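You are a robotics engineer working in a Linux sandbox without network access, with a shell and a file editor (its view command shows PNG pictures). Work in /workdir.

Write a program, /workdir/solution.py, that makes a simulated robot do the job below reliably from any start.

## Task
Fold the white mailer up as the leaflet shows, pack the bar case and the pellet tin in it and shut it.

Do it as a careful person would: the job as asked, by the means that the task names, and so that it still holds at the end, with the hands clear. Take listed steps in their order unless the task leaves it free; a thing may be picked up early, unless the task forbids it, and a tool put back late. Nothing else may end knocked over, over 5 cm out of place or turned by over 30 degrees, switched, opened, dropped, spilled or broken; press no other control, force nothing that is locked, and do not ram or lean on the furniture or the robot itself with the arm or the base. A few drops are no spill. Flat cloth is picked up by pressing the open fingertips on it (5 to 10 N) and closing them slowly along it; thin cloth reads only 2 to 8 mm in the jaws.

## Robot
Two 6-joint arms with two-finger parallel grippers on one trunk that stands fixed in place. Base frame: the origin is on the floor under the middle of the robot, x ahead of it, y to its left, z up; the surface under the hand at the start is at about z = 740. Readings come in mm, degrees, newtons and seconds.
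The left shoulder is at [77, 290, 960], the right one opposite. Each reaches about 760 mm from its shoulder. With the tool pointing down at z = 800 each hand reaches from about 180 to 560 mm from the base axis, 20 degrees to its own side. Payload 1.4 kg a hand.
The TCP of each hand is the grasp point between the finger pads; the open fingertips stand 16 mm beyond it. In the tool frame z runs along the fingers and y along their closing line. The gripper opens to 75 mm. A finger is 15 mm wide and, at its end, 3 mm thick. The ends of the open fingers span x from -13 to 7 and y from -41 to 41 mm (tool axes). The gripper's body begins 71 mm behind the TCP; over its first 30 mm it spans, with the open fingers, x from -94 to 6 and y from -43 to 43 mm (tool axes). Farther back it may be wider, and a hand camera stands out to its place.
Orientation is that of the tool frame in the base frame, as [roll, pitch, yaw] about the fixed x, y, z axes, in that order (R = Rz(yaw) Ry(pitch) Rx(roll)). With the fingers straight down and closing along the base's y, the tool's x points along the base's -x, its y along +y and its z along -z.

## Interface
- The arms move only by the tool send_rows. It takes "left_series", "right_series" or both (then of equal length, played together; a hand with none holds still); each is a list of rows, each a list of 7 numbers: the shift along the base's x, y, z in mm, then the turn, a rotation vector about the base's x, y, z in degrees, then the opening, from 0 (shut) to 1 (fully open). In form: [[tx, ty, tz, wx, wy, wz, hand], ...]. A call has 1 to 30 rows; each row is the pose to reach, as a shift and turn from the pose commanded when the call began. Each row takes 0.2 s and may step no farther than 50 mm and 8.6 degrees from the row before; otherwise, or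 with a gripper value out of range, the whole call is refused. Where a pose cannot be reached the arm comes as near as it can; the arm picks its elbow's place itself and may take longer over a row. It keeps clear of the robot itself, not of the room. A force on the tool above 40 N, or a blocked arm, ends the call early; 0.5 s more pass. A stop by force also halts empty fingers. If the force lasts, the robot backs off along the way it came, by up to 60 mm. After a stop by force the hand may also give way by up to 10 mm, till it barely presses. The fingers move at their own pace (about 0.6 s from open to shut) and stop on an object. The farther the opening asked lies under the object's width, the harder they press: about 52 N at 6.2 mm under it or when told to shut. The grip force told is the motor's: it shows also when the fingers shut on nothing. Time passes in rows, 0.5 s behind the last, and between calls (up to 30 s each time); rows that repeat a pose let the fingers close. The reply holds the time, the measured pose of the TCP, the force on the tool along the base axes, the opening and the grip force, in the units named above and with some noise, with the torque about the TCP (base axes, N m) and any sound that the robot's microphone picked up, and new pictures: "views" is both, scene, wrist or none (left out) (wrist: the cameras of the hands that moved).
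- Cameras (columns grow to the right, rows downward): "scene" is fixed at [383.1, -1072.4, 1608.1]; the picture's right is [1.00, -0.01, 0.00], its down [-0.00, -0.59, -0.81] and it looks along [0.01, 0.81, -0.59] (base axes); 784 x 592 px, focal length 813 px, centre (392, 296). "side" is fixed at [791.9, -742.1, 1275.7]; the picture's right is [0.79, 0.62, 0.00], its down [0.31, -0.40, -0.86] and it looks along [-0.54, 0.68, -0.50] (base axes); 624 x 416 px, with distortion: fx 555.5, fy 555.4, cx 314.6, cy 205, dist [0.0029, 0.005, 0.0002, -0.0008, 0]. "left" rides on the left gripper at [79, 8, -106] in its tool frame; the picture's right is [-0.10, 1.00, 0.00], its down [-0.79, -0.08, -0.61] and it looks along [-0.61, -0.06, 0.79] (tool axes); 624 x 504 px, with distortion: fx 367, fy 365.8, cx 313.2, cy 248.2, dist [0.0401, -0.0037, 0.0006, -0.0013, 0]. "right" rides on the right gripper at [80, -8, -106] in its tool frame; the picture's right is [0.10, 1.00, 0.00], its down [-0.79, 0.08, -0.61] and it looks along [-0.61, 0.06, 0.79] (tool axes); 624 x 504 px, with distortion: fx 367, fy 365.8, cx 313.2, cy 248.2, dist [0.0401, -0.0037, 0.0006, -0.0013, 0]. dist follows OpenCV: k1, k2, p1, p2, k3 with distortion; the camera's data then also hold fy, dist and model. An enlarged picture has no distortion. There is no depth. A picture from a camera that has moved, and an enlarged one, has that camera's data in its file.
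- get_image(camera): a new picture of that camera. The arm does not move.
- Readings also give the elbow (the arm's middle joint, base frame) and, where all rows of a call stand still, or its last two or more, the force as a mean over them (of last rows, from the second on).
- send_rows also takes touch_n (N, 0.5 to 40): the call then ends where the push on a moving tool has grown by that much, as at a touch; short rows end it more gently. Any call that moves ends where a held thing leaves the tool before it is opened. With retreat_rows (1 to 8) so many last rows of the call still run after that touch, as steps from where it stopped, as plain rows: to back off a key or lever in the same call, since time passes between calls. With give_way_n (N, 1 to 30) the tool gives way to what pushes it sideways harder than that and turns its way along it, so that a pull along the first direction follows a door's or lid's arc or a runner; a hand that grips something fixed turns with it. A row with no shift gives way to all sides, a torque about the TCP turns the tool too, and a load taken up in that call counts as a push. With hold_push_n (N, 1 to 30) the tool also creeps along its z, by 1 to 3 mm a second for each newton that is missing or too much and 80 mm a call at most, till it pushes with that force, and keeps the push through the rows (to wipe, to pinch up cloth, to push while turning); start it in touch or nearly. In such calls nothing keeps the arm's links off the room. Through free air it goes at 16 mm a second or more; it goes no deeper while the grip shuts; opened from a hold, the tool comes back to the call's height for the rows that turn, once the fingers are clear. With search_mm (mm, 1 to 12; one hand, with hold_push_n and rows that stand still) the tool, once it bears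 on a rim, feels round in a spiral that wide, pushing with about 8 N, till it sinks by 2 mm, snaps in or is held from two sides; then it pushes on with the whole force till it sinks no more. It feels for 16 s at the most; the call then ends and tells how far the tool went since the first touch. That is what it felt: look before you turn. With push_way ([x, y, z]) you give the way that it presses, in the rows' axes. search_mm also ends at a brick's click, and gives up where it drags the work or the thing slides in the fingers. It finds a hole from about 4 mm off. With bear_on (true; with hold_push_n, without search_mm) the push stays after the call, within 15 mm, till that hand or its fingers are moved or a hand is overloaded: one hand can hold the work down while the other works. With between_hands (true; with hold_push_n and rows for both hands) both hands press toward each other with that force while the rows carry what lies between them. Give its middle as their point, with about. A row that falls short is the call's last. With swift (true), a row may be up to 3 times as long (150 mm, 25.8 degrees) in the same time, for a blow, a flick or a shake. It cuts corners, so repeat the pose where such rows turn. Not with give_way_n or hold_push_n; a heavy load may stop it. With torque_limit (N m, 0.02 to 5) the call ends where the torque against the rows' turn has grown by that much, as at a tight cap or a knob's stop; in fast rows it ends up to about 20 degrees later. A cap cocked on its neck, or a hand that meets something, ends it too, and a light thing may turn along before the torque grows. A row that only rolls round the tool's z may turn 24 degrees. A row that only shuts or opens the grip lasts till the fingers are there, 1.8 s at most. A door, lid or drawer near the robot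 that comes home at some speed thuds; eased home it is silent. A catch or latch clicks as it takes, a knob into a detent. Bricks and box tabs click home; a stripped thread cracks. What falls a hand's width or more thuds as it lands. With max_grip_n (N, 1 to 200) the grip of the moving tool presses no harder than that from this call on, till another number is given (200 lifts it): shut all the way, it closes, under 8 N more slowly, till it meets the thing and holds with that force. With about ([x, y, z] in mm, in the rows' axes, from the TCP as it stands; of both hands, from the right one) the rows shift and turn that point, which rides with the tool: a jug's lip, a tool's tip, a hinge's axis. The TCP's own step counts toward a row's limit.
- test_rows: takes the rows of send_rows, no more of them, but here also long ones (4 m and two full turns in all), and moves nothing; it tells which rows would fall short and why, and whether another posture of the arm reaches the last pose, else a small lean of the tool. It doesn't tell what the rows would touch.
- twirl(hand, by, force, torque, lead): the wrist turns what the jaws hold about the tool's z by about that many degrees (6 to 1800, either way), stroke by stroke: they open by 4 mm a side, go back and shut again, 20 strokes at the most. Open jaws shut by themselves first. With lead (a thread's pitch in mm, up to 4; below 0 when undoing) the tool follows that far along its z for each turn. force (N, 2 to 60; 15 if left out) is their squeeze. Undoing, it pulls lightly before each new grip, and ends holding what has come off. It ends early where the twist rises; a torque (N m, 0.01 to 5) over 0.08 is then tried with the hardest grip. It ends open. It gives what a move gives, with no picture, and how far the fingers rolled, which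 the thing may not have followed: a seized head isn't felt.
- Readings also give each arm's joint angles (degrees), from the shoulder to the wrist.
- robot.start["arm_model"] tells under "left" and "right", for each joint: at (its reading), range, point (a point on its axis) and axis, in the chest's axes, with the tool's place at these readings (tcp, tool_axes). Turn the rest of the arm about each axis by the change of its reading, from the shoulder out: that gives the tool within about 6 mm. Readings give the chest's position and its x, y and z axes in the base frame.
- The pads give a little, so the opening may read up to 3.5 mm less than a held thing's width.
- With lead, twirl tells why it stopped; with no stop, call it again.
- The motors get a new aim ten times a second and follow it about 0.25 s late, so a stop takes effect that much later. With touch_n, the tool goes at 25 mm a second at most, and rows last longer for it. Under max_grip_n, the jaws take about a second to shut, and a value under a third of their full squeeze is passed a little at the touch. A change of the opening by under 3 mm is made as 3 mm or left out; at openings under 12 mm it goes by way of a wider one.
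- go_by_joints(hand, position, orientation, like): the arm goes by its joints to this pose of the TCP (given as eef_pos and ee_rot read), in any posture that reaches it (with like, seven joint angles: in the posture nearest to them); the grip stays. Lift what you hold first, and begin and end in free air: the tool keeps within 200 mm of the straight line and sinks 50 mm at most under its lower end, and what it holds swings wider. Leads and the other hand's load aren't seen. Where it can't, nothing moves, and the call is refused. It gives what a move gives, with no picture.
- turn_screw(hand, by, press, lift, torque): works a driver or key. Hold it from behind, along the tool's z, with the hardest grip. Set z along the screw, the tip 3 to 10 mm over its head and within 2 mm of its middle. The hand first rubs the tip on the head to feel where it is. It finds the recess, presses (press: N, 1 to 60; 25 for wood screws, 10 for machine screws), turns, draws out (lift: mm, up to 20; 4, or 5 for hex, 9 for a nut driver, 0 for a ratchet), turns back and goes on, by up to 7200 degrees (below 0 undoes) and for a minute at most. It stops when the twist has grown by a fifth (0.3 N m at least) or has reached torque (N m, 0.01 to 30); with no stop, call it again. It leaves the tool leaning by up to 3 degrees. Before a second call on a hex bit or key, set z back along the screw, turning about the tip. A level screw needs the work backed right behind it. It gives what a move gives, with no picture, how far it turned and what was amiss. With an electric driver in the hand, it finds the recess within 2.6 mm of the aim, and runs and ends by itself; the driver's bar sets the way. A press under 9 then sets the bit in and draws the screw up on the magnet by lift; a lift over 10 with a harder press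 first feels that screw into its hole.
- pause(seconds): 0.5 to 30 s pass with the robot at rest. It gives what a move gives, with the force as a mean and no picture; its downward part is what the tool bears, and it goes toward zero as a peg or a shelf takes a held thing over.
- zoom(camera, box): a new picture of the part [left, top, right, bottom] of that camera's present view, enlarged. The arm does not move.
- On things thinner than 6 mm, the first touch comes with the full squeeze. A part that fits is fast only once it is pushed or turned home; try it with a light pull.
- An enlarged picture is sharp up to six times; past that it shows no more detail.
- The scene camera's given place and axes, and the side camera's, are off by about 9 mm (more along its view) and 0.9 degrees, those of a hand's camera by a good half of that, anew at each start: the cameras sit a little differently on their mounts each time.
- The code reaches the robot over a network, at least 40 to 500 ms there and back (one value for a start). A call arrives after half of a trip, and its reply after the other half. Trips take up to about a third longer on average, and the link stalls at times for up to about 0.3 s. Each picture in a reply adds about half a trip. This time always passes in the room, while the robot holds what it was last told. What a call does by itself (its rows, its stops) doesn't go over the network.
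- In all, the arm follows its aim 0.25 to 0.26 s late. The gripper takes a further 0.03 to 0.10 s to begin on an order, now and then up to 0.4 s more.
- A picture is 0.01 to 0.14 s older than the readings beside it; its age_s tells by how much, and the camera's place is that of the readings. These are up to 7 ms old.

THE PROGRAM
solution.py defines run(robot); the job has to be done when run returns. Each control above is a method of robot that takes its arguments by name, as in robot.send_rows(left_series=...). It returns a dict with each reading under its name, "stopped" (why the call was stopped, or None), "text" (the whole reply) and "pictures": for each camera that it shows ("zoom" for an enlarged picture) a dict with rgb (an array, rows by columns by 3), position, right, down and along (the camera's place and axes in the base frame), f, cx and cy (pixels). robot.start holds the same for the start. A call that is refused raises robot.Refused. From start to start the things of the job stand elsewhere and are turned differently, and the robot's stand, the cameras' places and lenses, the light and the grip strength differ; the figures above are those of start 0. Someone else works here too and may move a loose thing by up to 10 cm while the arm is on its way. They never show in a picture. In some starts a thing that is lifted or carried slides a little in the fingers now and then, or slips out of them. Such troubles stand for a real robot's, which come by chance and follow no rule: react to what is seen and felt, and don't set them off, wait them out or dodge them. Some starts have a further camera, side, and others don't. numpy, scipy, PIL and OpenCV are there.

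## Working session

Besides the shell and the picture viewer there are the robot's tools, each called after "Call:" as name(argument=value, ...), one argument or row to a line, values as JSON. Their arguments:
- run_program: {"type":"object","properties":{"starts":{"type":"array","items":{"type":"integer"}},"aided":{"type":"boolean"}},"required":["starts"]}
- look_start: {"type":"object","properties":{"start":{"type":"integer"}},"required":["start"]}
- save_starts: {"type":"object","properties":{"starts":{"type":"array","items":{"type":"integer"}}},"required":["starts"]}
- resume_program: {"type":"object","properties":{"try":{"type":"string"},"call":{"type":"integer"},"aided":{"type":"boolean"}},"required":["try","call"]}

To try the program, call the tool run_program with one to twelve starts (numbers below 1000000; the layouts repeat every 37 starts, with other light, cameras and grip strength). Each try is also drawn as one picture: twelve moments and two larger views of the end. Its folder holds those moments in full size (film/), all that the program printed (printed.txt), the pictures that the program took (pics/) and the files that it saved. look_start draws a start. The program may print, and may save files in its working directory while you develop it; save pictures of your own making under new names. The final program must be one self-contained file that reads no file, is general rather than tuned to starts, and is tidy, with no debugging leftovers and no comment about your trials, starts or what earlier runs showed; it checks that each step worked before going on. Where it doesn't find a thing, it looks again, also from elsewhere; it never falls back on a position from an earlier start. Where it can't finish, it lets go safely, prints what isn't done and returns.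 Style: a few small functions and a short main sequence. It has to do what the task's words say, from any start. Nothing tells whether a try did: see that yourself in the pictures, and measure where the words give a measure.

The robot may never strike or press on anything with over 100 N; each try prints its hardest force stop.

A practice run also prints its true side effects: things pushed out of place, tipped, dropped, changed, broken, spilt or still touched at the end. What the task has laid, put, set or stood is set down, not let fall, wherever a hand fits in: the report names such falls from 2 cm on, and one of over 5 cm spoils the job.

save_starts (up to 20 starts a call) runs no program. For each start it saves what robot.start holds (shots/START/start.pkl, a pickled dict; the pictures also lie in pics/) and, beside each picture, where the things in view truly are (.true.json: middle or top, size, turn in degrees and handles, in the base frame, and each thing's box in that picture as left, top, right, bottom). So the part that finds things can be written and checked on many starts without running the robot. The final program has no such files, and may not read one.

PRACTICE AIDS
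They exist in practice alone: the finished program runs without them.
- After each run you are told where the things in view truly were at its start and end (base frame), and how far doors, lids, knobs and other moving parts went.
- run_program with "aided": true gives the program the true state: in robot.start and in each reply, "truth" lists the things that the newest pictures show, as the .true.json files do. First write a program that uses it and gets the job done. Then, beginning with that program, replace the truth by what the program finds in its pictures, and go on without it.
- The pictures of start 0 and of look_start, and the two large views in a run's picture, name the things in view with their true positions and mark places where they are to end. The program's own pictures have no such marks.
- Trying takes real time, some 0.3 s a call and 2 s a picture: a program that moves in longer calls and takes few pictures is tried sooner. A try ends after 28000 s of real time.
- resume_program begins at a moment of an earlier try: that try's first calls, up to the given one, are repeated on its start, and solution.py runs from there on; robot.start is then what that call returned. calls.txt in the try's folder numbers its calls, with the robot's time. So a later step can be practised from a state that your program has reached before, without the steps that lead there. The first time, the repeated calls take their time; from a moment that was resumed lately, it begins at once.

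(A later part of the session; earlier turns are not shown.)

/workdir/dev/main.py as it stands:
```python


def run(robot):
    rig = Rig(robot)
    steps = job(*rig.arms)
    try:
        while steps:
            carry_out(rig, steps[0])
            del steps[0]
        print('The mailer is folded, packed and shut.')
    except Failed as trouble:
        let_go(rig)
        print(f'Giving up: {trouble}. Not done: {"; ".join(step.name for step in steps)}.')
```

```bash
cd /workdir/dev; ls; wc -l core.py model.py see.py moves.py steps.py job.py main.py; cat ../runs/034_start36/status.txt | head -40; cat ../runs/034_start6/status.txt | head -30
```

```text
base.py
core.py
cp.py
debug.py
devrun.py
ed.py
errfit.py
final.py
flat.py
fr.py
job.py
jumps.py
kin.py
lay.py
lg.py
logrobot.py
main.py
mk.py
mk.sh
model.py
mont.py
moves.py
old
pg.py
qx.py
rect.py
roll.py
rt.py
rx.py
see.py
seq.txt
sim.py
st.py
steps.py
sx.py
t1.py
t2.py
t3.py
t4.py
t5.py
t6.py
t7.py
te.py
tips.py
top.py
truthsee.py
v1.py
v2.py
v3.py
vp.py
vt.py
x.py
x1.py
x2.py
x3.py
  265 core.py
  117 model.py
  248 see.py
  298 moves.py
  515 steps.py
   94 job.py
   13 main.py
 1550 total
station 360 shown 8: box 336,-37,23 | at343,-28,25 | R -60,-95,256 e 0,0,1 F 0,0,-0
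== 16 do(rig,0)
bar case [483. 277.  67.] [487.  276.   68.1]: | R -59,-97,257 e 0,-1,2 F 2,-0,1
== 30 do(rig,1)
pellet tin [ 439. -199.    0.] [ 442. -198.    0.]: box 336,-36,23 | | R 9,-187,80 e -1,0,-1 F -1,-0,-0
== 44 do(rig,2)
pinched: | L 90,228,1 e 2,15,1 F 0,-5,-5 | R -2,-116,3 e -5,-15,3 F 1,3,-4
carried: box 340,-40,0 | at341,-30,17 | L 53,229,3 e -36,16,3 F 2,-2,-3 | R 20,-104,3 e 18,-3,3 F -4,0,-4
met 136/634: at338,-31,13 | R 1,-106,255 e 0,1,0 F 0,1,0
seen: box 330,-38,11 | | R -11,-108,255 e 0,1,0 F 1,1,0
pinched: at337,-33,14 | L 86,217,1 e -3,4,1 F 0,-0,-2 | R -3,-113,2 e -5,-12,2 F 2,4,-5
carried: box 340,-40,0 | at335,-32,12 | L 70,221,2 e -18,8,2 F 5,-2,-4 | R 8,-107,2 e 6,-6,2 F -1,1,-1
seen: box 328,-40,9 | at335,-32,11 | R -5,-109,256 e -0,-1,1 F 0,-0,1
pinched: | L 91,223,1 e 2,10,1 F -1,-4,-3 | R -3,-116,2 e -5,-14,2 F 2,3,-4
carried: box 340,-40,0 | | L 62,225,3 e -27,12,3 F 2,-0,-4 | R 2,-111,2 e 0,-10,2 F 0,2,-2
seen: box 327,-39,8 | at334,-31,11 | R -2,-110,256 e 1,-1,1 F 1,0,0
pinched: | L 90,222,1 e 1,8,1 F 0,-3,-2 | R -3,-116,1 e -5,-14,1 F 2,4,-4
carried: box 340,-40,0 | | L 63,224,2 e -26,11,2 F 4,-0,-2 | R 2,-111,2 e -0,-10,2 F -2,2,-2
seen: box 327,-40,8 | at334,-31,10 | R -3,-109,257 e -0,-1,2 F 0,0,1
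station 360 shown 8: box 374,-107,205 | at381,-90,-152 | L -60,-93,252 e 2,1,-3 F 0,-0,0
== 16 do(rig,0)
bar case [244. 166. -32.] [246.  162.  -31.8]: box 374,-106,205 |
== 31 do(rig,1)
pellet tin [ 325. -432.    0.] [ 324. -432.    0.]: box 374,-107,205 | | L -62,-93,257 e 2,1,2 F -0,-0,0
== 45 do(rig,2)
trouble:
seen: box 376,-108,205 | | L -59,-97,254 e 3,-1,-1 F 1,1,0
trouble:
seen: | L -63,-96,252 e -1,-1,-3 F -2,2,1
trouble:
seen: | L -62,-98,255 e 1,-4,-0 F -0,1,1
trouble:
seen: | L -62,-95,255 e 1,-1,0 F -0,1,0
```

```bash
cd /workdir/dev; cat core.py model.py
```

```text
"""Folds a roll-end mailer from its flat blank, packs the bar case and the pellet tin, and shuts it."""
import re
from collections import namedtuple
from contextlib import suppress
from copy import deepcopy

import cv2
import numpy as np
from scipy.spatial.transform import Rotation

TABLE = 740.0
UP, NONE = np.array([0.0, 0.0, 1.0]), np.zeros(3)
COMPLIANCE = np.array([0.8, 0.77, 0.75, 5.2, 6.0, 6.0])  # of the joints, degrees per N m
FRICTION = np.array([0.2, 0.36, 0.35, 0.3, 0.3, 0.25])  # by so many degrees a joint trails its command
JOINTS = [0, 1, 3, 4, 5, 6]  # the readings list one more joint, which is fixed
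TRIES = 4  # for each step of the job


class Failed(Exception):
    """A step of the job could not be done."""


# ---------------------------------------------------------------- geometry

def vec(*values):
    return np.array(values, float)


def unit(v):
    return np.asarray(v, float) / np.linalg.norm(v)


def cos(degrees):
    return np.cos(np.radians(degrees))


def sin(degrees):
    return np.sin(np.radians(degrees))


def turn(axis, degrees):
    x, y, z = unit(axis)
    k = np.array([[0, -z, y], [z, 0, -x], [-y, x, 0]])
    return np.eye(3) + sin(degrees) * k + (1 - cos(degrees)) * k @ k


def rotvec(matrix):
    return np.degrees(Rotation.from_matrix(matrix).as_rotvec())


def from_rotvec(degrees):
    return Rotation.from_rotvec(np.radians(degrees)).as_matrix()


def heading(degrees):
    return vec(cos(degrees), sin(degrees), 0)


def tool(camera, lean=None, tilt=0):
    """Fingers down with the camera on the given side, then the wrist leant over by tilt toward lean."""
    x = unit(camera)
    upright = np.column_stack([x, np.cross(-UP, x), -UP])
    return turn(np.cross(UP, lean), tilt) @ upright if tilt else upright


# ---------------------------------------------------------------- arms

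# The end of a finger (+1 or -1 along the tool's y; 0 is midway between them) at point, pushing with force.
Aim = namedtuple('Aim', 'point axes width force finger', defaults=(0.0, NONE, 0))


def fingertip(width, finger):
    return vec(0, finger * (width / 2 + 1), 16)


def tcp_of(aim):
    return aim.point - aim.axes @ fingertip(aim.width, aim.finger)


class Arm:
    def __init__(self, name, start):
        model, chest = start['arm_model'][name], vec(*start['chest position'])
        self.name = name
        self.side = 1 if name == 'left' else -1
        self.zero, self.limits = np.array(model['at'])[JOINTS], np.array(model['range'])[JOINTS]
        self.pivots = np.array(model['point'])[JOINTS] + chest
        self.axes = np.array(model['axis'])[JOINTS]
        self.tcp, self.tool_axes = model['tcp'] + chest, np.array(model['tool_axes']).T
        self.offsets = np.zeros(6)  # true joint angles less their readings
        self.read(start)
        self.command = self.reading
        self.aim, self.wanted, self.travel = self.present_aim(), self.joints, np.zeros(6)

    def read(self, reply):
        rotation = Rotation.from_euler('xyz', reply[self.name + '_ee_rot'], degrees=True).as_matrix()
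        self.width = reply[self.name + '_gripper_width']
        self.reading = (vec(*reply[self.name + '_eef_pos']), rotation, self.width)
        self.joints = np.array(reply[self.name + '_joint angles'])[JOINTS]
        self.force = -vec(*reply.get(self.name + '_mean force', reply[self.name + '_ft_force']))

    def halt(self):
        """Takes the pose that the hand has got to for its command, as the robot does after a stop."""
        self.command = (*self.reading[:2], self.width if self.command[2] else 0)

    def present_aim(self):
        return Aim(self.tip(), self.forward(self.joints + self.offsets)[1], self.command[2])

    def tip(self, finger=0):
        position, rotation, _ = self.forward(self.joints + self.offsets)
        return position + rotation @ fingertip(self.width, finger)

    def forward(self, joints):
        """The TCP, the tool's axes and the Jacobian (mm and radians) at these joint angles."""
        rotation, shift, pivots, axes = np.eye(3), np.zeros(3), [], []
        for pivot, axis, angle in zip(self.pivots, self.axes, joints - self.zero):
            pivots.append(rotation @ pivot + shift)
            axes.append(rotation @ axis)
            rotation = rotation @ turn(axis, angle)
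            shift = pivots[-1] - rotation @ pivot
        position = rotation @ self.tcp + shift
        jacobian = np.vstack([np.cross(axes, position - pivots).T, np.transpose(axes)])
        return position, rotation @ self.tool_axes, jacobian

    def solve(self, position, rotation):
        """Joint angles, wrist up, that come nearest to this pose, and by how many mm they miss it."""
        reach = position - self.pivots[0]
        joints = vec(-self.side * np.degrees(np.arctan2(reach[1], reach[0])), 35, 105, 50, 90, 0)
        scale = vec(1, 1, 1, 200, 200, 200)
        for _ in range(60):
            at, axes, jacobian = self.forward(joints)
            error = np.r_[position - at, np.radians(rotvec(rotation @ axes.T))] * scale
            if np.linalg.norm(error) < 0.02:
                break
            jacobian = jacobian * scale[:, None]
            step = np.degrees(np.linalg.solve(jacobian.T @ jacobian + 4 * np.eye(6), jacobian.T @ error))
            joints = np.clip(joints + step * min(1, 30 / abs(step).max()), *self.limits.T)
        return joints, np.linalg.norm(error)

    def reaches(self, aim):
        """Whether the arm gets to this aim with something to spare, not folded tight, its camera clear of the table and
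        of the robot's platform."""
        position = tcp_of(aim)
        joints, miss = self.solve(position + 12 * unit(position - self.pivots[1]), aim.axes)
        x, _, z = position + aim.axes @ vec(102, 8 * self.side, -108)
        return miss < 0.5 and (abs(joints[:, None] - self.limits) > 5).all() and joints[2] < 146 and z > TABLE + 25 and (x > 150 or z > 930)

    def lead_to(self, aim):
        """Joint angles to command for the next aim: the soft joints must be led past it, for its force and their friction."""
        joints, miss = self.solve(tcp_of(aim), aim.axes)
        if miss > 5:
            raise Failed(f'the {self.name} hand cannot reach {np.round(aim.point)}')
        torque = self.forward(joints)[2].T @ np.r_[aim.force, np.cross(aim.point - tcp_of(aim), aim.force)] / 1000
        self.aim, self.wanted, self.travel = aim, joints, np.clip(self.travel + (joints - self.wanted) / 0.2, -1, 1)
        return joints - self.offsets + torque * COMPLIANCE + self.travel * FRICTION

    def pose(self, joints):
        return (*self.forward(joints)[:2], self.aim.width)

    def series(self, poses):
        """These poses as an argument for send_rows."""
        position, rotation, _ = self.command
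        return {self.name + '_series': [[*map(float, p - position), *map(float, rotvec(r @ rotation.T)), float(w / 75)] for p, r, w in poses]}


def pose_gap(a, b):
    return np.linalg.norm(b[0] - a[0]), np.linalg.norm(rotvec(b[1] @ a[1].T)), abs(b[2] - a[2])


def between(a, b, share):
    rotation = from_rotvec(share * rotvec(b[1] @ a[1].T)) @ a[1]
    return a[0] + share * (b[0] - a[0]), rotation, a[2] + share * (b[2] - a[2])


class Rig:
    """Both arms, moved through lists of aims."""

    def __init__(self, robot):
        self.robot = robot
        self.arms = self.left, self.right = Arm('left', robot.start), Arm('right', robot.start)
        self.belief, self.views, self.clicks = Belief(), [], 0
        self.station = None  # how far ahead the middle of the box is to stand
        self.parked = {}  # where each item was put aside
        self.felt = set()  # what the hands have felt to be done

    @property
    def box(self):
        return Mailer(self.belief.values)

    def note(self, reply):
        self.left.read(reply)
        self.right.read(reply)
        self.clicks += (reply.get('heard') or '').count('click')
        return reply

    def play(self, poses, hold=0, resumes=3, **options):
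        """Sends each arm its list of poses, one a row. The robot also stops where card slips out from between open
        fingers that only push it; then the rows go on."""
        count = max(map(len, poses.values())) + hold
        plan = {arm: (poses.get(arm, [arm.command]) + poses.get(arm, [arm.command])[-1:] * count)[:count] for arm in self.arms}
        for first in range(0, count, 30):
            stopped = self.send({arm: plan[arm][first:first + 30] for arm in poses}, options)
            if not stopped:
                continue
            slip = re.search(r'row (\d+) \((left|right) hand\): the held thing left', stopped)
            if not slip or not resumes or getattr(self, slip[2]).aim.width == 0:
                raise Failed('a move was ' + stopped.split(';')[0])
            row = min(count, first + int(slip[1])) - 1
            rest = {arm: [between(arm.command, rows[row], i / 4) for i in (1, 2, 3)] + rows[row:] for arm, rows in plan.items()}
            return self.play(rest, 0, resumes - 1, **options)

    def send(self, poses, options):
        """One call of up to 30 rows; tells why it was stopped, if it was."""
        series = {name: rows for arm in poses for name, rows in arm.series(poses[arm]).items()}
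        try:
            stopped = self.note(self.robot.send_rows(**series, **options))['stopped']
        except self.robot.Refused as refusal:
            raise Failed(f'a move was refused: {refusal}') from None
        for arm, rows in poses.items():
            arm.command = rows[-1]
        if stopped:
            for arm in self.arms:
                arm.halt()
        return stopped

    def allows(self, arm, *aims):
        """Whether the arm can go through these aims, by its own model and by the robot's word."""
        poses = [(tcp_of(aim), aim.axes, aim.width) for aim in aims]
        return all(map(arm.reaches, aims)) and 'fall short' not in self.robot.test_rows(**arm.series(poses))['text']

    def together(self, aims, step=30, **options):
        """Takes each arm along straight lines through its aims, in steps of at most this many mm."""
        rows = {arm: [arm.command] for arm in aims}
        for stage in zip(*aims.values()):
            legs = {arm: (rows[arm][-1], arm.pose(arm.lead_to(aim))) for arm, aim in zip(aims, stage)}
            count = max(1, *(int(np.ceil(np.divide(pose_gap(*leg), (step, 8, 25)).max())) for leg in legs.values()))
            for arm, leg in legs.items():
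                rows[arm] += [between(*leg, (i + 1) / count) for i in range(count)]
        self.play({arm: poses[1:] for arm, poses in rows.items()}, **options)

    def move(self, arm, *aims, **options):
        self.together({arm: aims}, **options)

    def swing_rows(self, arm, aim):
        """Rows through free air that turn every joint evenly, so that none meets its limit on the way."""
        first, last = arm.solve(*arm.command[:2])[0], arm.lead_to(aim)
        fine = [arm.pose(first + s * (last - first)) for s in np.linspace(0, 1, 121)]
        floor = min(fine[0][0][2], fine[-1][0][2])
        fine = [(vec(p[0], p[1], max(p[2], floor)), r, w) for p, r, w in fine]
        rows = [arm.command]
        for pose, following in zip(fine, fine[1:]):
            shift, angle, _ = pose_gap(rows[-1], following)
            if shift > 48 or angle > 8.4:
                rows.append(pose)
        return rows[1:] + fine[-1:]

    def swing(self, *pairs):
        """Takes each (arm, aim) through free air, all at once."""
        for _ in range(2):
            self.play({arm: self.swing_rows(arm, aim) for arm, aim in pairs}, hold=1)
            pairs = [(arm, aim) for arm, aim in pairs if np.greater(pose_gap(arm.command, arm.reading)[:2], (15, 5)).any()]
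            if not pairs:
                return
            for arm, _ in pairs:
                arm.halt()
        raise Failed(f'the {pairs[0][0].name} arm fell short of its aim')


# ---------------------------------------------------------------- the mailer

def mirrored(points, x=1, y=1):
    return [(px * x, py * y) for px, py in points]


def both_halves(points, x=1, y=1):
    return points + mirrored(points, x, y)[::-1]


def panel_table():
    """Name: parent, a point of the crease, the way out from it, outline. Flat blank, mm, x to the right, y to the lid."""
    notch = [(11 * cos(a), 11 * sin(a) - 115) for a in (0, 35, 70)]
    tuck = [(57.5 + 25 * cos(a), 250 + 25 * sin(a)) for a in (0, 22, 45, 68, 90)]
    ear = [(95, 57.5), (141, 57.5), (145, 61.5), (145, 97.5), (120, 111.5), (95, 113)]
    wing = [(86.8, 118.5), (97, 120.5), (110, 127.5), (122, 138.5), (139, 162.5), (139, 195.5), (86.8, 213.5)]
    inner = [(166.1, 51.5), (225, 48.7), (225, 38.5), (228, 37), (228, 20), (225, 18.5)]
    table = {'base': (None, (0, 0), (1, 0), both_halves([(98.2, -54), (98.2, 54)], x=-1)),
             'front wall': ('base', (0, -54), (0, -1), both_halves([(95, -54), (95, -115)] + notch, x=-1)),
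             'back wall': ('base', (0, 54), (0, 1), both_halves([(95, 54), (95, 115)], x=-1)),
             'lid': ('back wall', (0, 115), (0, 1), both_halves([(86.8, 115), (86.8, 219.5)], x=-1)),
             'tuck flap': ('lid', (0, 219.5), (0, 1), both_halves([(82.5, 219.5)] + tuck, x=-1))}
    for side, s in ('right', 1), ('left', -1):
        for name, parent, y, outline in (
                ('front ear', 'front wall', -85, mirrored(ear, y=-1)), ('back ear', 'back wall', 85, ear),
                ('lid wing', 'lid', 166, wing), ('outer wall', 'base', 0, both_halves([(98.2, 55.5), (159.3, 55.5)], y=-1)),
                ('wall top', side + ' outer wall', 0, both_halves([(159.3, 52), (166.1, 52)], y=-1)),
                ('inner wall', side + ' wall top', 0, both_halves(inner, y=-1))):
            table[f'{side} {name}'] = (parent, (outline[0][0] * s, y), (s, 0), mirrored(outline, x=s))
    return table


HALF_CARD = 1.5
PANELS = panel_table()
SLOTS = [mirrored([(89.5, 17), (92.8, 17), (92.8, 40), (89.5, 40)], x, y) for x in (1, -1) for y in (1, -1)]
HINGES = list(PANELS)[1:]
SIDE_PARTS = 'outer wall', 'wall top', 'inner wall'
FOLD_RANGES = {'front wall': (0, 108), 'back wall': (0, 108), 'outer wall': (0, 96), 'lid': (-56, 96), 'flap': (-8, 112),
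               'ear': (-56, 112), 'wing': (-8, 124)}
CORNERS = [mirrored(pair, x) for x in (1, -1) for pair in (  # inner corners of the blank that face each other
    [(91, 221), (-152, -62)], [(152, 62), (-152, -62)], [(91, 221), (0, -109)])]


def panel_map():
    """The flat blank as a picture of panel numbers, two pixels a mm."""
    numbers = np.full((1200, 1200), 255, np.uint8)
    for number, outline in [*enumerate(panel[3] for panel in PANELS.values()), *((255, slot) for slot in SLOTS)]:
        cv2.fillPoly(numbers, [np.int32(np.round(2 * np.array(outline) + 600))], number)
    return numbers


def panel_at(points):
    columns, rows = np.clip(np.round(2 * points[..., :2] + 600), 0, 1199).astype(int).T
    return PANEL_MAP[rows, columns].T


def edge_points():
    """Points along all edges of the panels: the panel's number, the point, the way out, and whether it is a cut edge."""
    found = []
    outlines = [(number, panel[3], 1) for number, panel in enumerate(PANELS.values())] + [(0, slot, -1) for slot in SLOTS]
    for number, outline, way in outlines:
        corners = np.array([(*corner, 0) for corner in outline])
        way *= np.sign(cv2.contourArea(np.float32(outline), True))
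        for a, b in zip(corners, np.roll(corners, -1, 0)):
            count = max(1, int(np.linalg.norm(b - a) / 4))
            found += [(number, a + (b - a) * (i + 0.5) / count, way * unit(np.cross(b - a, UP))) for i in range(count)]
    numbers, points, outward = map(np.array, zip(*found))
    return numbers, points, outward, panel_at(points + outward) == 255


def lineage(name):
    return [name] + lineage(PANELS[name][0]) if name else []


PANEL_MAP = panel_map()
EDGES = edge_points()
MOVES_WITH = np.array([[hinge in lineage(name) for hinge in HINGES] for name in PANELS])


class Mailer:
    """The mailer with its base at x, y and yaw, and its creases folded by these angles."""

    def __init__(self, values):
        self.centre, self.yaw = vec(values[0], values[1], TABLE), values[2]
        self.axes = turn(UP, self.yaw)
        self.x, self.y = self.axes.T[:2]
        self.folds = dict(zip(HINGES, values[3:]))
        self.frames, self.hinges = {'base': (self.axes, self.at(0, 0, HALF_CARD))}, []
        for name, angle in self.folds.items():
            parent, crease, out, _ = PANELS[name]
            axes, shift = self.frames[parent]
            crease, axis = vec(*crease, 0), vec(out[1], -out[0], 0)
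            own = axes @ turn(axis, angle)
            self.frames[name] = own, shift + (axes - own) @ crease
            self.hinges.append((shift + axes @ crease, axes @ axis))

    def folded(self, folds):
        return Mailer(np.r_[self.centre[:2], self.yaw, list((self.folds | folds).values())])

    def at(self, x, y, z=0):
        return self.centre + self.axes @ vec(x, y, z)

    def on(self, panel, x, y, z=0):
        """Where the point x, y of the flat blank has got to, z above the middle of the card."""
        axes, shift = self.frames[panel]
        return shift + axes @ vec(x, y, z)

    def cover(self, eye, points):
        """How far the first panel on each line of sight lies in front of its point (very negative: there is none)."""
        axes, shifts = map(np.array, zip(*self.frames.values()))
        start = np.einsum('kij,ki->kj', axes, eye - shifts)[:, None]
        way = (points - eye) @ axes
        share = -start[..., 2] / (way[..., 2] + 1e-9)
        hit = (panel_at(start + share[..., None] * way) == np.arange(len(axes))[:, None]) & (share > 0)
        return np.where(hit, 1 - share, -9).max(0) * np.linalg.norm(points - eye, axis=1)
```

```bash
cd /workdir/dev; cat moves.py job.py main.py
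```

```text
# ---------------------------------------------------------------- moves

def shifted(aim, by):
    return aim._replace(point=aim.point + by, force=NONE)


def raised(aim, by):
    return shifted(aim, by * UP)


def backed(aim, by):
    return shifted(aim, -by * aim.axes[:, 2])


def level(v):
    return unit(vec(v[0], v[1], 0))


def within_reach(arm, *aims):
    """These aims, with the wrist leant toward the shoulder, or from it, as far as it takes to reach them all."""
    axis = np.cross(UP, arm.pivots[0] - aims[0].point)
    for tilt in sorted(range(-20, 46, 5), key=abs):
        leant = [aim._replace(axes=turn(axis, tilt) @ aim.axes) for aim in aims]
        if all(map(arm.reaches, leant)):
            return leant
    return aims


def press(rig, aims, height=30):
    """Brings each arm down from above and leans it on its aim."""
    rig.together({arm: [*(raised(aim, z) for z in (height, 15, 8, 3, 0)), aim._replace(force=aim.force / 2), aim] for arm, aim in aims.items()})


def lift_off(rig, *arms, by=40):
    rig.together({arm: [raised(arm.aim, 2), raised(arm.aim, by)] for arm in arms})


def draw_off(rig, *arms, by=70):
    """Takes the hands up from the work and apart."""
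    rig.together({arm: [raised(arm.aim, 2), raised(arm.aim, by), *within_reach(arm, shifted(arm.aim, vec(0, 60 * arm.side, by + 20)))] for arm in arms}, step=45)


def let_go(rig):
    """Lowers what a hand carries till it rests on something, opens the fingers a little, and draws both hands back and up."""
    for arm in sorted(rig.arms, key=lambda arm: -arm.aim.force[2]):
        if arm.aim.width == 0 and arm.width > 30:
            with suppress(Failed):
                rig.move(arm, raised(arm.present_aim(), TABLE + 2 - arm.tip()[2]), step=5, touch_n=8)
        aim = arm.present_aim()._replace(width=min(75, arm.width + 20))
        height = max(0, TABLE + 130 - backed(aim, 45).point[2])
        with suppress(Failed):
            rig.move(arm, aim, hold=1, max_grip_n=200)
            if height:
                rig.move(arm, *within_reach(arm, backed(aim, 45)), *within_reach(arm, raised(backed(aim, 45), height)), step=20)


def watch_aim(rig, arm):
    """High up on the arm's own side of the mailer, with the camera looking across it."""
    box = rig.box
    x, y, _ = np.mean([box.on(name, *np.mean(panel[3], 0)) for name, panel in PANELS.items()], 0)
    own = vec(0, arm.side, 0)
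    return within_reach(arm, Aim(vec(np.clip(x, 300, 430), y + 150 * arm.side, TABLE + 255), tool(own, own, 8), 75))[0]


def look(rig, arm):
    view = View(rig.robot.get_image(camera=arm.name)['pictures'][arm.name], arm)
    rig.belief.begin(view)
    return view


def fit(belief, views, guesses, creases, doubt):
    """The best belief that these views lead to from any of these guesses, with these creases free, and its merit."""
    folds, fits = [3 + HINGES.index(name) for name in HINGES if name in creases], []
    for guess in [*guesses, scan_folds(views, guesses[0], folds[::-1], 6)] if folds else guesses:
        fine = deepcopy(belief)
        if doubt:
            fine.forget(fine.BOX, guess[fine.BOX], np.r_[doubt, doubt, doubt / 4, np.where(abs(guess[fine.BOX][3:]) > 4, 3, 0.5)])
        fine.forget(folds, guess[folds], 10)
        rough = deepcopy(fine)
        rough.update(views, guess, (20, 12, 8, 5))
        fine.update(views, scan_folds(views, rough.values, folds), (8, 6, 4, 3, 3))
        fits.append((fine, merit(views, fine.values)))
    belief, score = max(fits, key=lambda fitted: fitted[1])
    for view in views:
        belief.place_camera(view)
    return belief, score


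def track(rig, views, expected, doubt, turns=0):
    """Fits the belief to these views, if they show the mailer. It may have slid by doubt and turned by turns, and the
    creases named in expected may have been folded, most likely to these angles."""
    likely = rig.belief.values.copy()
    likely[[3 + HINGES.index(name) for name in expected]] = list(expected.values())
    guesses = np.array([likely + share * (rig.belief.values - likely) for share in ((0, 0.45, 1) if expected else (0,))])
    if turns:
        for guess in guesses:
            guess[:3] = max((match_mailer(view, guess, np.arange(-turns, turns + 1, 2), 60 + 3 * doubt) for view in views), key=lambda m: m[0])[1]
    belief, score = fit(rig.belief, views, guesses, expected, doubt)
    astray = [hinge for name, sought, met in zip(PANELS, *support(views, belief.values)) if sought - 1.6 * met > 6
              for hinge in lineage(name)[:2] if hinge.endswith(tuple(FOLD_RANGES))]
    if astray and abs(belief.values[belief.BOX][3:]).max() > 10:
        other, better = fit(rig.belief, views, [np.r_[belief.values[belief.BOX], guesses[0, len(belief.BOX):]]], [*expected, *astray], doubt)
        status(rig, f'astray {sorted({_short(n) for n in astray})} {score:.0f} {better:.0f}')
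        belief = other if better > score + 8 else belief
    for view in views:
        belief.place_camera(view)
    sought, met = support(views, belief.values).sum(1)
    shown = met > max(50, 0.6 * sought)
    status(rig, f'met {met:.0f}/{sought:.0f}', not shown)
    if shown:
        rig.belief = belief
    for view in views:
        rig.belief.place_camera(view)
    return shown


def scene_view(rig):
    return View(rig.robot.get_image(camera='scene')['pictures']['scene'])


def spot_mailer(rig):
    """Finds the mailer roughly, anywhere on the table, with the scene camera."""
    shape = np.r_[400, 0, 0, rig.belief.values[3:]]
    rig.belief.forget(rig.belief.PLACE, match_mailer(scene_view(rig), shape, np.arange(0, 360, 4), 300)[1], (60, 60, 10))


def survey(rig, expected={}, doubt=10):
    """Looks at the mailer from both sides; if it is not there, seeks it from afar and looks again."""
    for _ in range(3):
        rig.swing(*[(arm, watch_aim(rig, arm)) for arm in rig.arms])
        rig.views = [look(rig, arm) for arm in rig.arms]
        if track(rig, rig.views, expected, doubt) or track(rig, rig.views, expected, 40, 90):
            return
        rig.swing(*[(arm, rest_aim(arm)) for arm in rig.arms])
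        spot_mailer(rig)
    raise Failed('the mailer was lost from sight')


def find_blank(rig):
    """Finds the blank and the table's edge, and learns where the hands truly are by looking in several postures."""
    spot_mailer(rig)
    shown = 0
    for camera, tilt, height in (90, 8, 255), (130, 35, 130), (180, 0, 130), (180, 52, 70):
        x, y, _ = rig.box.at(0, 50)
        rig.swing(*[(arm, *within_reach(arm, Aim(vec(np.clip(x - 30, 300, 420), y + (100 + height / 5) * arm.side, TABLE + height),
                                                 tool(heading(camera * arm.side), vec(0, arm.side, 0), tilt), 75))) for arm in rig.arms])
        shown += sum(track(rig, [look(rig, arm)], {}, 0, 14) for arm in rig.arms)
    survey(rig, doubt=0)
    if shown < 6:
        raise Failed('too few pictures showed it')
    rig.station = np.clip(table_edge(rig.views) + 78, 360, 410)
    status(rig, f'station {rig.station} shown {shown}')


def rest_aim(arm):
    return Aim(vec(340, 330 * arm.side, 930), tool(heading(180), vec(0, arm.side, 0), 10), 75)


def find_item(rig, arm, item, place):
    """Looks for the item with the hand's camera: at place, where it was last seen, and then all over the arm's side."""
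    spots = [(x, y * arm.side) for y in (330, 150, 480) for x in (400, 580, 280)]
    for x, y, *_ in [place] * (place is not None) + spots:
        shoulder = vec(*arm.pivots[0][:2], TABLE + 185)
        out = vec(x, y, TABLE + 185) - shoulder
        rig.swing((arm, Aim(shoulder + np.clip(np.linalg.norm(out) - 70, 150, 400) * unit(out), tool(-out), 75)))
        found = match_item(look(rig, arm), item, (x, y), 170, rig.box)
        if found is not None:
            return found
    raise Failed(f'the {item.name} was not found')


def plan_grasp(rig, arm, item, place):
    """A grasp across the item that the arm can reach, if possible with a slight lean toward the camera, or None."""
    home = level(arm.pivots[0] - place)
    cameras = [heading(place[2] + a) for a in (range(0, 360, 15) if item is TIN else (0, 180))]
    for tilt in 15, 5, 25, -5, -15, 30, -30:
        for camera in sorted(cameras, key=lambda c: -c @ home):
            aim = Aim(vec(place[0], place[1], TABLE + 2 + abs(tilt) / 8), tool(camera, camera, tilt), 75)
            if rig.allows(arm, backed(aim, 80), aim):
                return aim


def bring_within_reach(rig, arm, item, place):
    """Hooks a finger behind the item and draws it toward the shoulder, or away from it if it lies too near."""
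    home = level(arm.pivots[0] - place)
    far = (arm.pivots[0] - place) @ home > 350
    way, axes = (home, tool(home, home, 44)) if far else (-home, tool(arm.side * np.cross(UP, home), -home, 35))
    edge = vec(place[0], place[1], TABLE + 3) - way * (20 + max(item.solid @ turn(UP, place[2]).T @ -way))
    aim = Aim(edge, axes, 0)
    rig.swing((arm, raised(aim, 50)))
    rig.move(arm, aim, aim._replace(point=edge + 150 * way, force=2 * way - 2 * UP), step=15)
    lift_off(rig, arm, by=60)
    return place + 130 * way


def holds(arm, item):
    return abs(arm.width - item.width + 1) < 5


def grip_item(rig, arm, item):
    rig.move(arm, arm.aim._replace(width=0), hold=4, max_grip_n=25)
    return holds(arm, item)


def pick_up(rig, arm, item, place):
    """Grips the item where it lies."""
    for _ in range(6):
        place = find_item(rig, arm, item, place)
        aim = plan_grasp(rig, arm, item, place)
        if aim is None:
            place = bring_within_reach(rig, arm, item, place)
            continue
        rig.swing((arm, backed(aim, 80)))
        closer = match_item(look(rig, arm), item, place, 15, rig.box)
        status(rig, f'{item.name} {place.round()} {closer}')
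        if closer is None or abs((closer[2] - place[2] + 90) % 180 - 90) > 8:
            continue
        aim = shifted(aim, (closer - place) * (1, 1, 0))
        rig.move(arm, backed(aim, 30), backed(aim, 8), aim)
        if grip_item(rig, arm, item):
            return
        rig.move(arm, aim, raised(aim, 60))
    raise Failed(f'the {item.name} could not be picked up')


def set_down(rig, arm, item, aim, width=75):
    rig.move(arm, raised(aim, 6), aim._replace(force=-2 * UP), step=15)
    if not holds(arm, item):
        raise Failed('it slipped from the fingers')
    rig.move(arm, aim._replace(width=width), hold=2, max_grip_n=200)


def park(rig, arm, item):
    """Moves the item, just above the table, out to where it is not in the way of the folding."""
    pick_up(rig, arm, item, match_item(scene_view(rig), item, (430, 300 * arm.side), 330, rig.box))
    grasp, spot = arm.aim, vec(max(380, rig.station - 15), 480 * arm.side, arm.aim.point[2])
    here, there = (np.degrees(np.arctan2(*(p - arm.pivots[0])[1::-1])) for p in (grasp.point, spot))
    aim = grasp._replace(point=spot, axes=turn(UP, there - here) @ grasp.axes)
    rig.move(arm, raised(grasp, 13), step=7)
    rig.move(arm, raised(aim, 13), step=25)
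    set_down(rig, arm, item, aim)
    lift_off(rig, arm, by=70)
    rig.swing((arm, watch_aim(rig, arm)))
    rig.parked[item.name] = spot


def pinch_path(arm, places, own, other):
    """Aims for a fingertip that pushes into one corner of the blank, toward the other hand, as it goes through these places."""
    for side in 1, -1:
        path = []
        for before, box in zip(places[:1] + places, places):
            inward, way = unit(box.at(*other) - box.at(*own)), box.at(*own) - before.at(*own)
            force = 1.5 * way / (np.linalg.norm(way) + 2) + inward - 2.5 * UP
            path += within_reach(arm, Aim(box.at(*own) + 8 * inward, tool(side * arm.side * np.cross(inward, UP)), 0, force))
            if inward[1] * arm.side > -0.55 or not arm.reaches(path[-1]):
                break
        else:
            return path


def plan_slide(rig, goal):
    """The two hands' paths that take the blank as far as they can toward this x, y and yaw, and where it then lies."""
    start, folds = rig.belief.values[:3], rig.belief.values[3:]
    for share in 1, 0.7, 0.4:
        places = [Mailer(np.r_[start + s * (goal - start), folds]) for s in np.linspace(0, share, 7)]
        for corners in sorted(CORNERS, key=lambda pair: -min(box.at(*corner)[0] for corner in pair for box in places)):
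            corners = sorted(corners, key=lambda corner: -rig.box.at(*corner)[1])
            paths = {arm: pinch_path(arm, places, *corners[::arm.side]) for arm in rig.arms}
            if all(paths.values()):
                return paths, start + share * (goal - start)
    raise Failed('the blank lies out of reach')


def line_up(rig):
    """Pinches the blank between the two hands, by two inner corners, and slides it."""
    paths, end = plan_slide(rig, blank_goal(rig))
    across = unit(paths[rig.left][0].point - paths[rig.right][0].point)
    outside = {arm: path[0]._replace(point=path[0].point + 21 * arm.side * across, force=-2.5 * UP) for arm, path in paths.items()}
    rig.swing(*[(arm, raised(aim, 50)) for arm, aim in outside.items()])
    press(rig, outside)
    rig.together({arm: path[:1] for arm, path in paths.items()}, step=12)
    status(rig, 'pinched')
    rig.together({arm: [*path[1:], path[-1]._replace(force=-UP)] for arm, path in paths.items()}, step=20)
    rig.belief.values[:3] = end
    status(rig, 'carried')
    draw_off(rig, *rig.arms)


def blank_goal(rig):
    """Before the robot, with the lid to the left or the right."""
    yaw = 180 * round(rig.box.yaw / 180)
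    return vec(np.clip(rig.box.centre[0] - 15, rig.station - 20, 410), -40 * cos(yaw), yaw)


def lined_up(rig):
    return (abs(rig.belief.values[:3] - blank_goal(rig)) < (30, 45, 7)).all()


# ---------------------------------------------------------------- the job

# Something to do, with what else it takes; the folds that it should leave; the test of whether it is done;
# and the steps that have to be done anew before it, should they no longer hold.
Step = namedtuple('Step', 'name action arguments expected done needs', defaults=[()])


def stand(angle, *creases):
    return lambda rig: all(rig.box.folds[crease] > angle for crease in creases)


def packed(item, off_centre, foremost, hindmost):
    """The hand has set the item down in the box, and the pictures do not show it outside these bounds."""
    def test(rig):
        if item.name + ' set down' not in rig.felt:
            return False
        place = match_packed(rig.views, item, rig.box)
        status(rig, f'packed {None if place is None else place.round()}')
        return place is None or abs(place[0]) < off_centre and foremost < place[1] < hindmost
    return test


def is_shut(rig):
    return 'lid home' in rig.felt and rig.box.folds['lid'] > 75


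def while_open(step):
    return step._replace(done=lambda rig: rig.box.folds['lid'] > 30 or step.done(rig))


def opening_steps(left, right):
    steps = [Step('find the blank', find_blank, (), None, lambda rig: rig.station is not None)]
    for arm, item in (left, CASE), (right, TIN):
        steps.append(Step(f'clear the {item.name} away', park, (arm, item), None, lambda rig, item=item: item.name in rig.parked))
    ears = lambda wall: {f'{side} {wall} ear': -17 for side in ('left', 'right')}
    return steps + [
        Step('line the blank up', line_up, (), {}, lined_up),
        Step('fold the front wall', fold_front, (), {'front wall': 88, 'lid': 15} | ears('front'), stand(76, 'front wall')),
        Step('fold the back wall', fold_back, (), {'front wall': 82, 'back wall': 84, 'lid': -22} | ears('back'), stand(74, 'back wall')),
        Step('turn the box to the robot', face_box, (), {}, faced(20, 7))]


def side_steps(left, right):
    ears, walls = [], []
    for worker, holder in (right, left), (left, right):
        pair = [f'{worker.name} {wall} ear' for wall in ('front', 'back')]
        parts = [f'{worker.name} {part}' for part in SIDE_PARTS]
        ears.append(Step(f'fold the {worker.name} ears', fold_ears, (worker, holder),
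                         dict.fromkeys(pair, 85) | {'front wall': 79, 'back wall': 72}, stand(72, *pair)))
        walls.append(Step(f'fold the {worker.name} side wall', fold_side, (worker, holder),
                          dict.fromkeys([*parts, 'front wall', 'back wall'], 88), stand(78, parts[0])))
    return ears + walls


def packing_steps(left, right):
    return [Step('pack the bar case', pack_case, (left,), {}, packed(CASE, 10, -4, 40)),
            Step('shove the bar case to the back', shove_case, (left,), {}, packed(CASE, 25, 28, 40)),
            Step('pack the pellet tin', pack_tin, (right,), {}, packed(TIN, 30, -22, 40))]


def lid_steps(left, right):
    flaps = [Step('fold the tuck flap', fold_tuck, (right, left), {'tuck flap': 55, 'lid': -22}, stand(42, 'tuck flap'))]
    for worker, holder in (right, left), (left, right):
        wing = worker.name + ' lid wing'
        flaps.append(Step(f'fold the {wing}', fold_wing, (worker, holder), {wing: 95, 'lid': -20}, stand(91, wing)))
    return flaps + [Step('shut the lid', shut_lid, (right, left), {'lid': 88, 'tuck flap': 90}, is_shut, tuple(map(while_open, flaps)))]


def job(left, right):
    """The steps, in the leaflet's order."""
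    in_reach = while_open(Step('bring the box back within reach', face_box, (), {}, faced(55, 15)))
    later = side_steps(left, right) + packing_steps(left, right) + lid_steps(left, right)
    return opening_steps(left, right) + [step._replace(needs=(in_reach, *step.needs)) for step in later]


def carry_out(rig, step):
    """Does a step and looks at the outcome, again and again till it is done."""
    tries = 0
    while not step.done(rig):
        if (tries := tries + 1) > TRIES:
            raise Failed(f'it was not possible to {step.name}')
        for need in step.needs:
            carry_out(rig, need)
        try:
            step.action(rig, *step.arguments)
        except Failed as trouble:
            print(f'Trying to {step.name}, {trouble}.')
            status(rig, 'trouble')
            let_go(rig)
        if step.expected is not None:
            survey(rig, step.expected)
            status(rig, 'seen')


def run(robot):
    rig = Rig(robot)
    steps = job(*rig.arms)
    try:
        while steps:
            carry_out(rig, steps[0])
            del steps[0]
        print('The mailer is folded, packed and shut.')
    except Failed as trouble:
        let_go(rig)
        print(f'Giving up: {trouble}. Not done: {"; ".join(step.name for step in steps)}.')
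```

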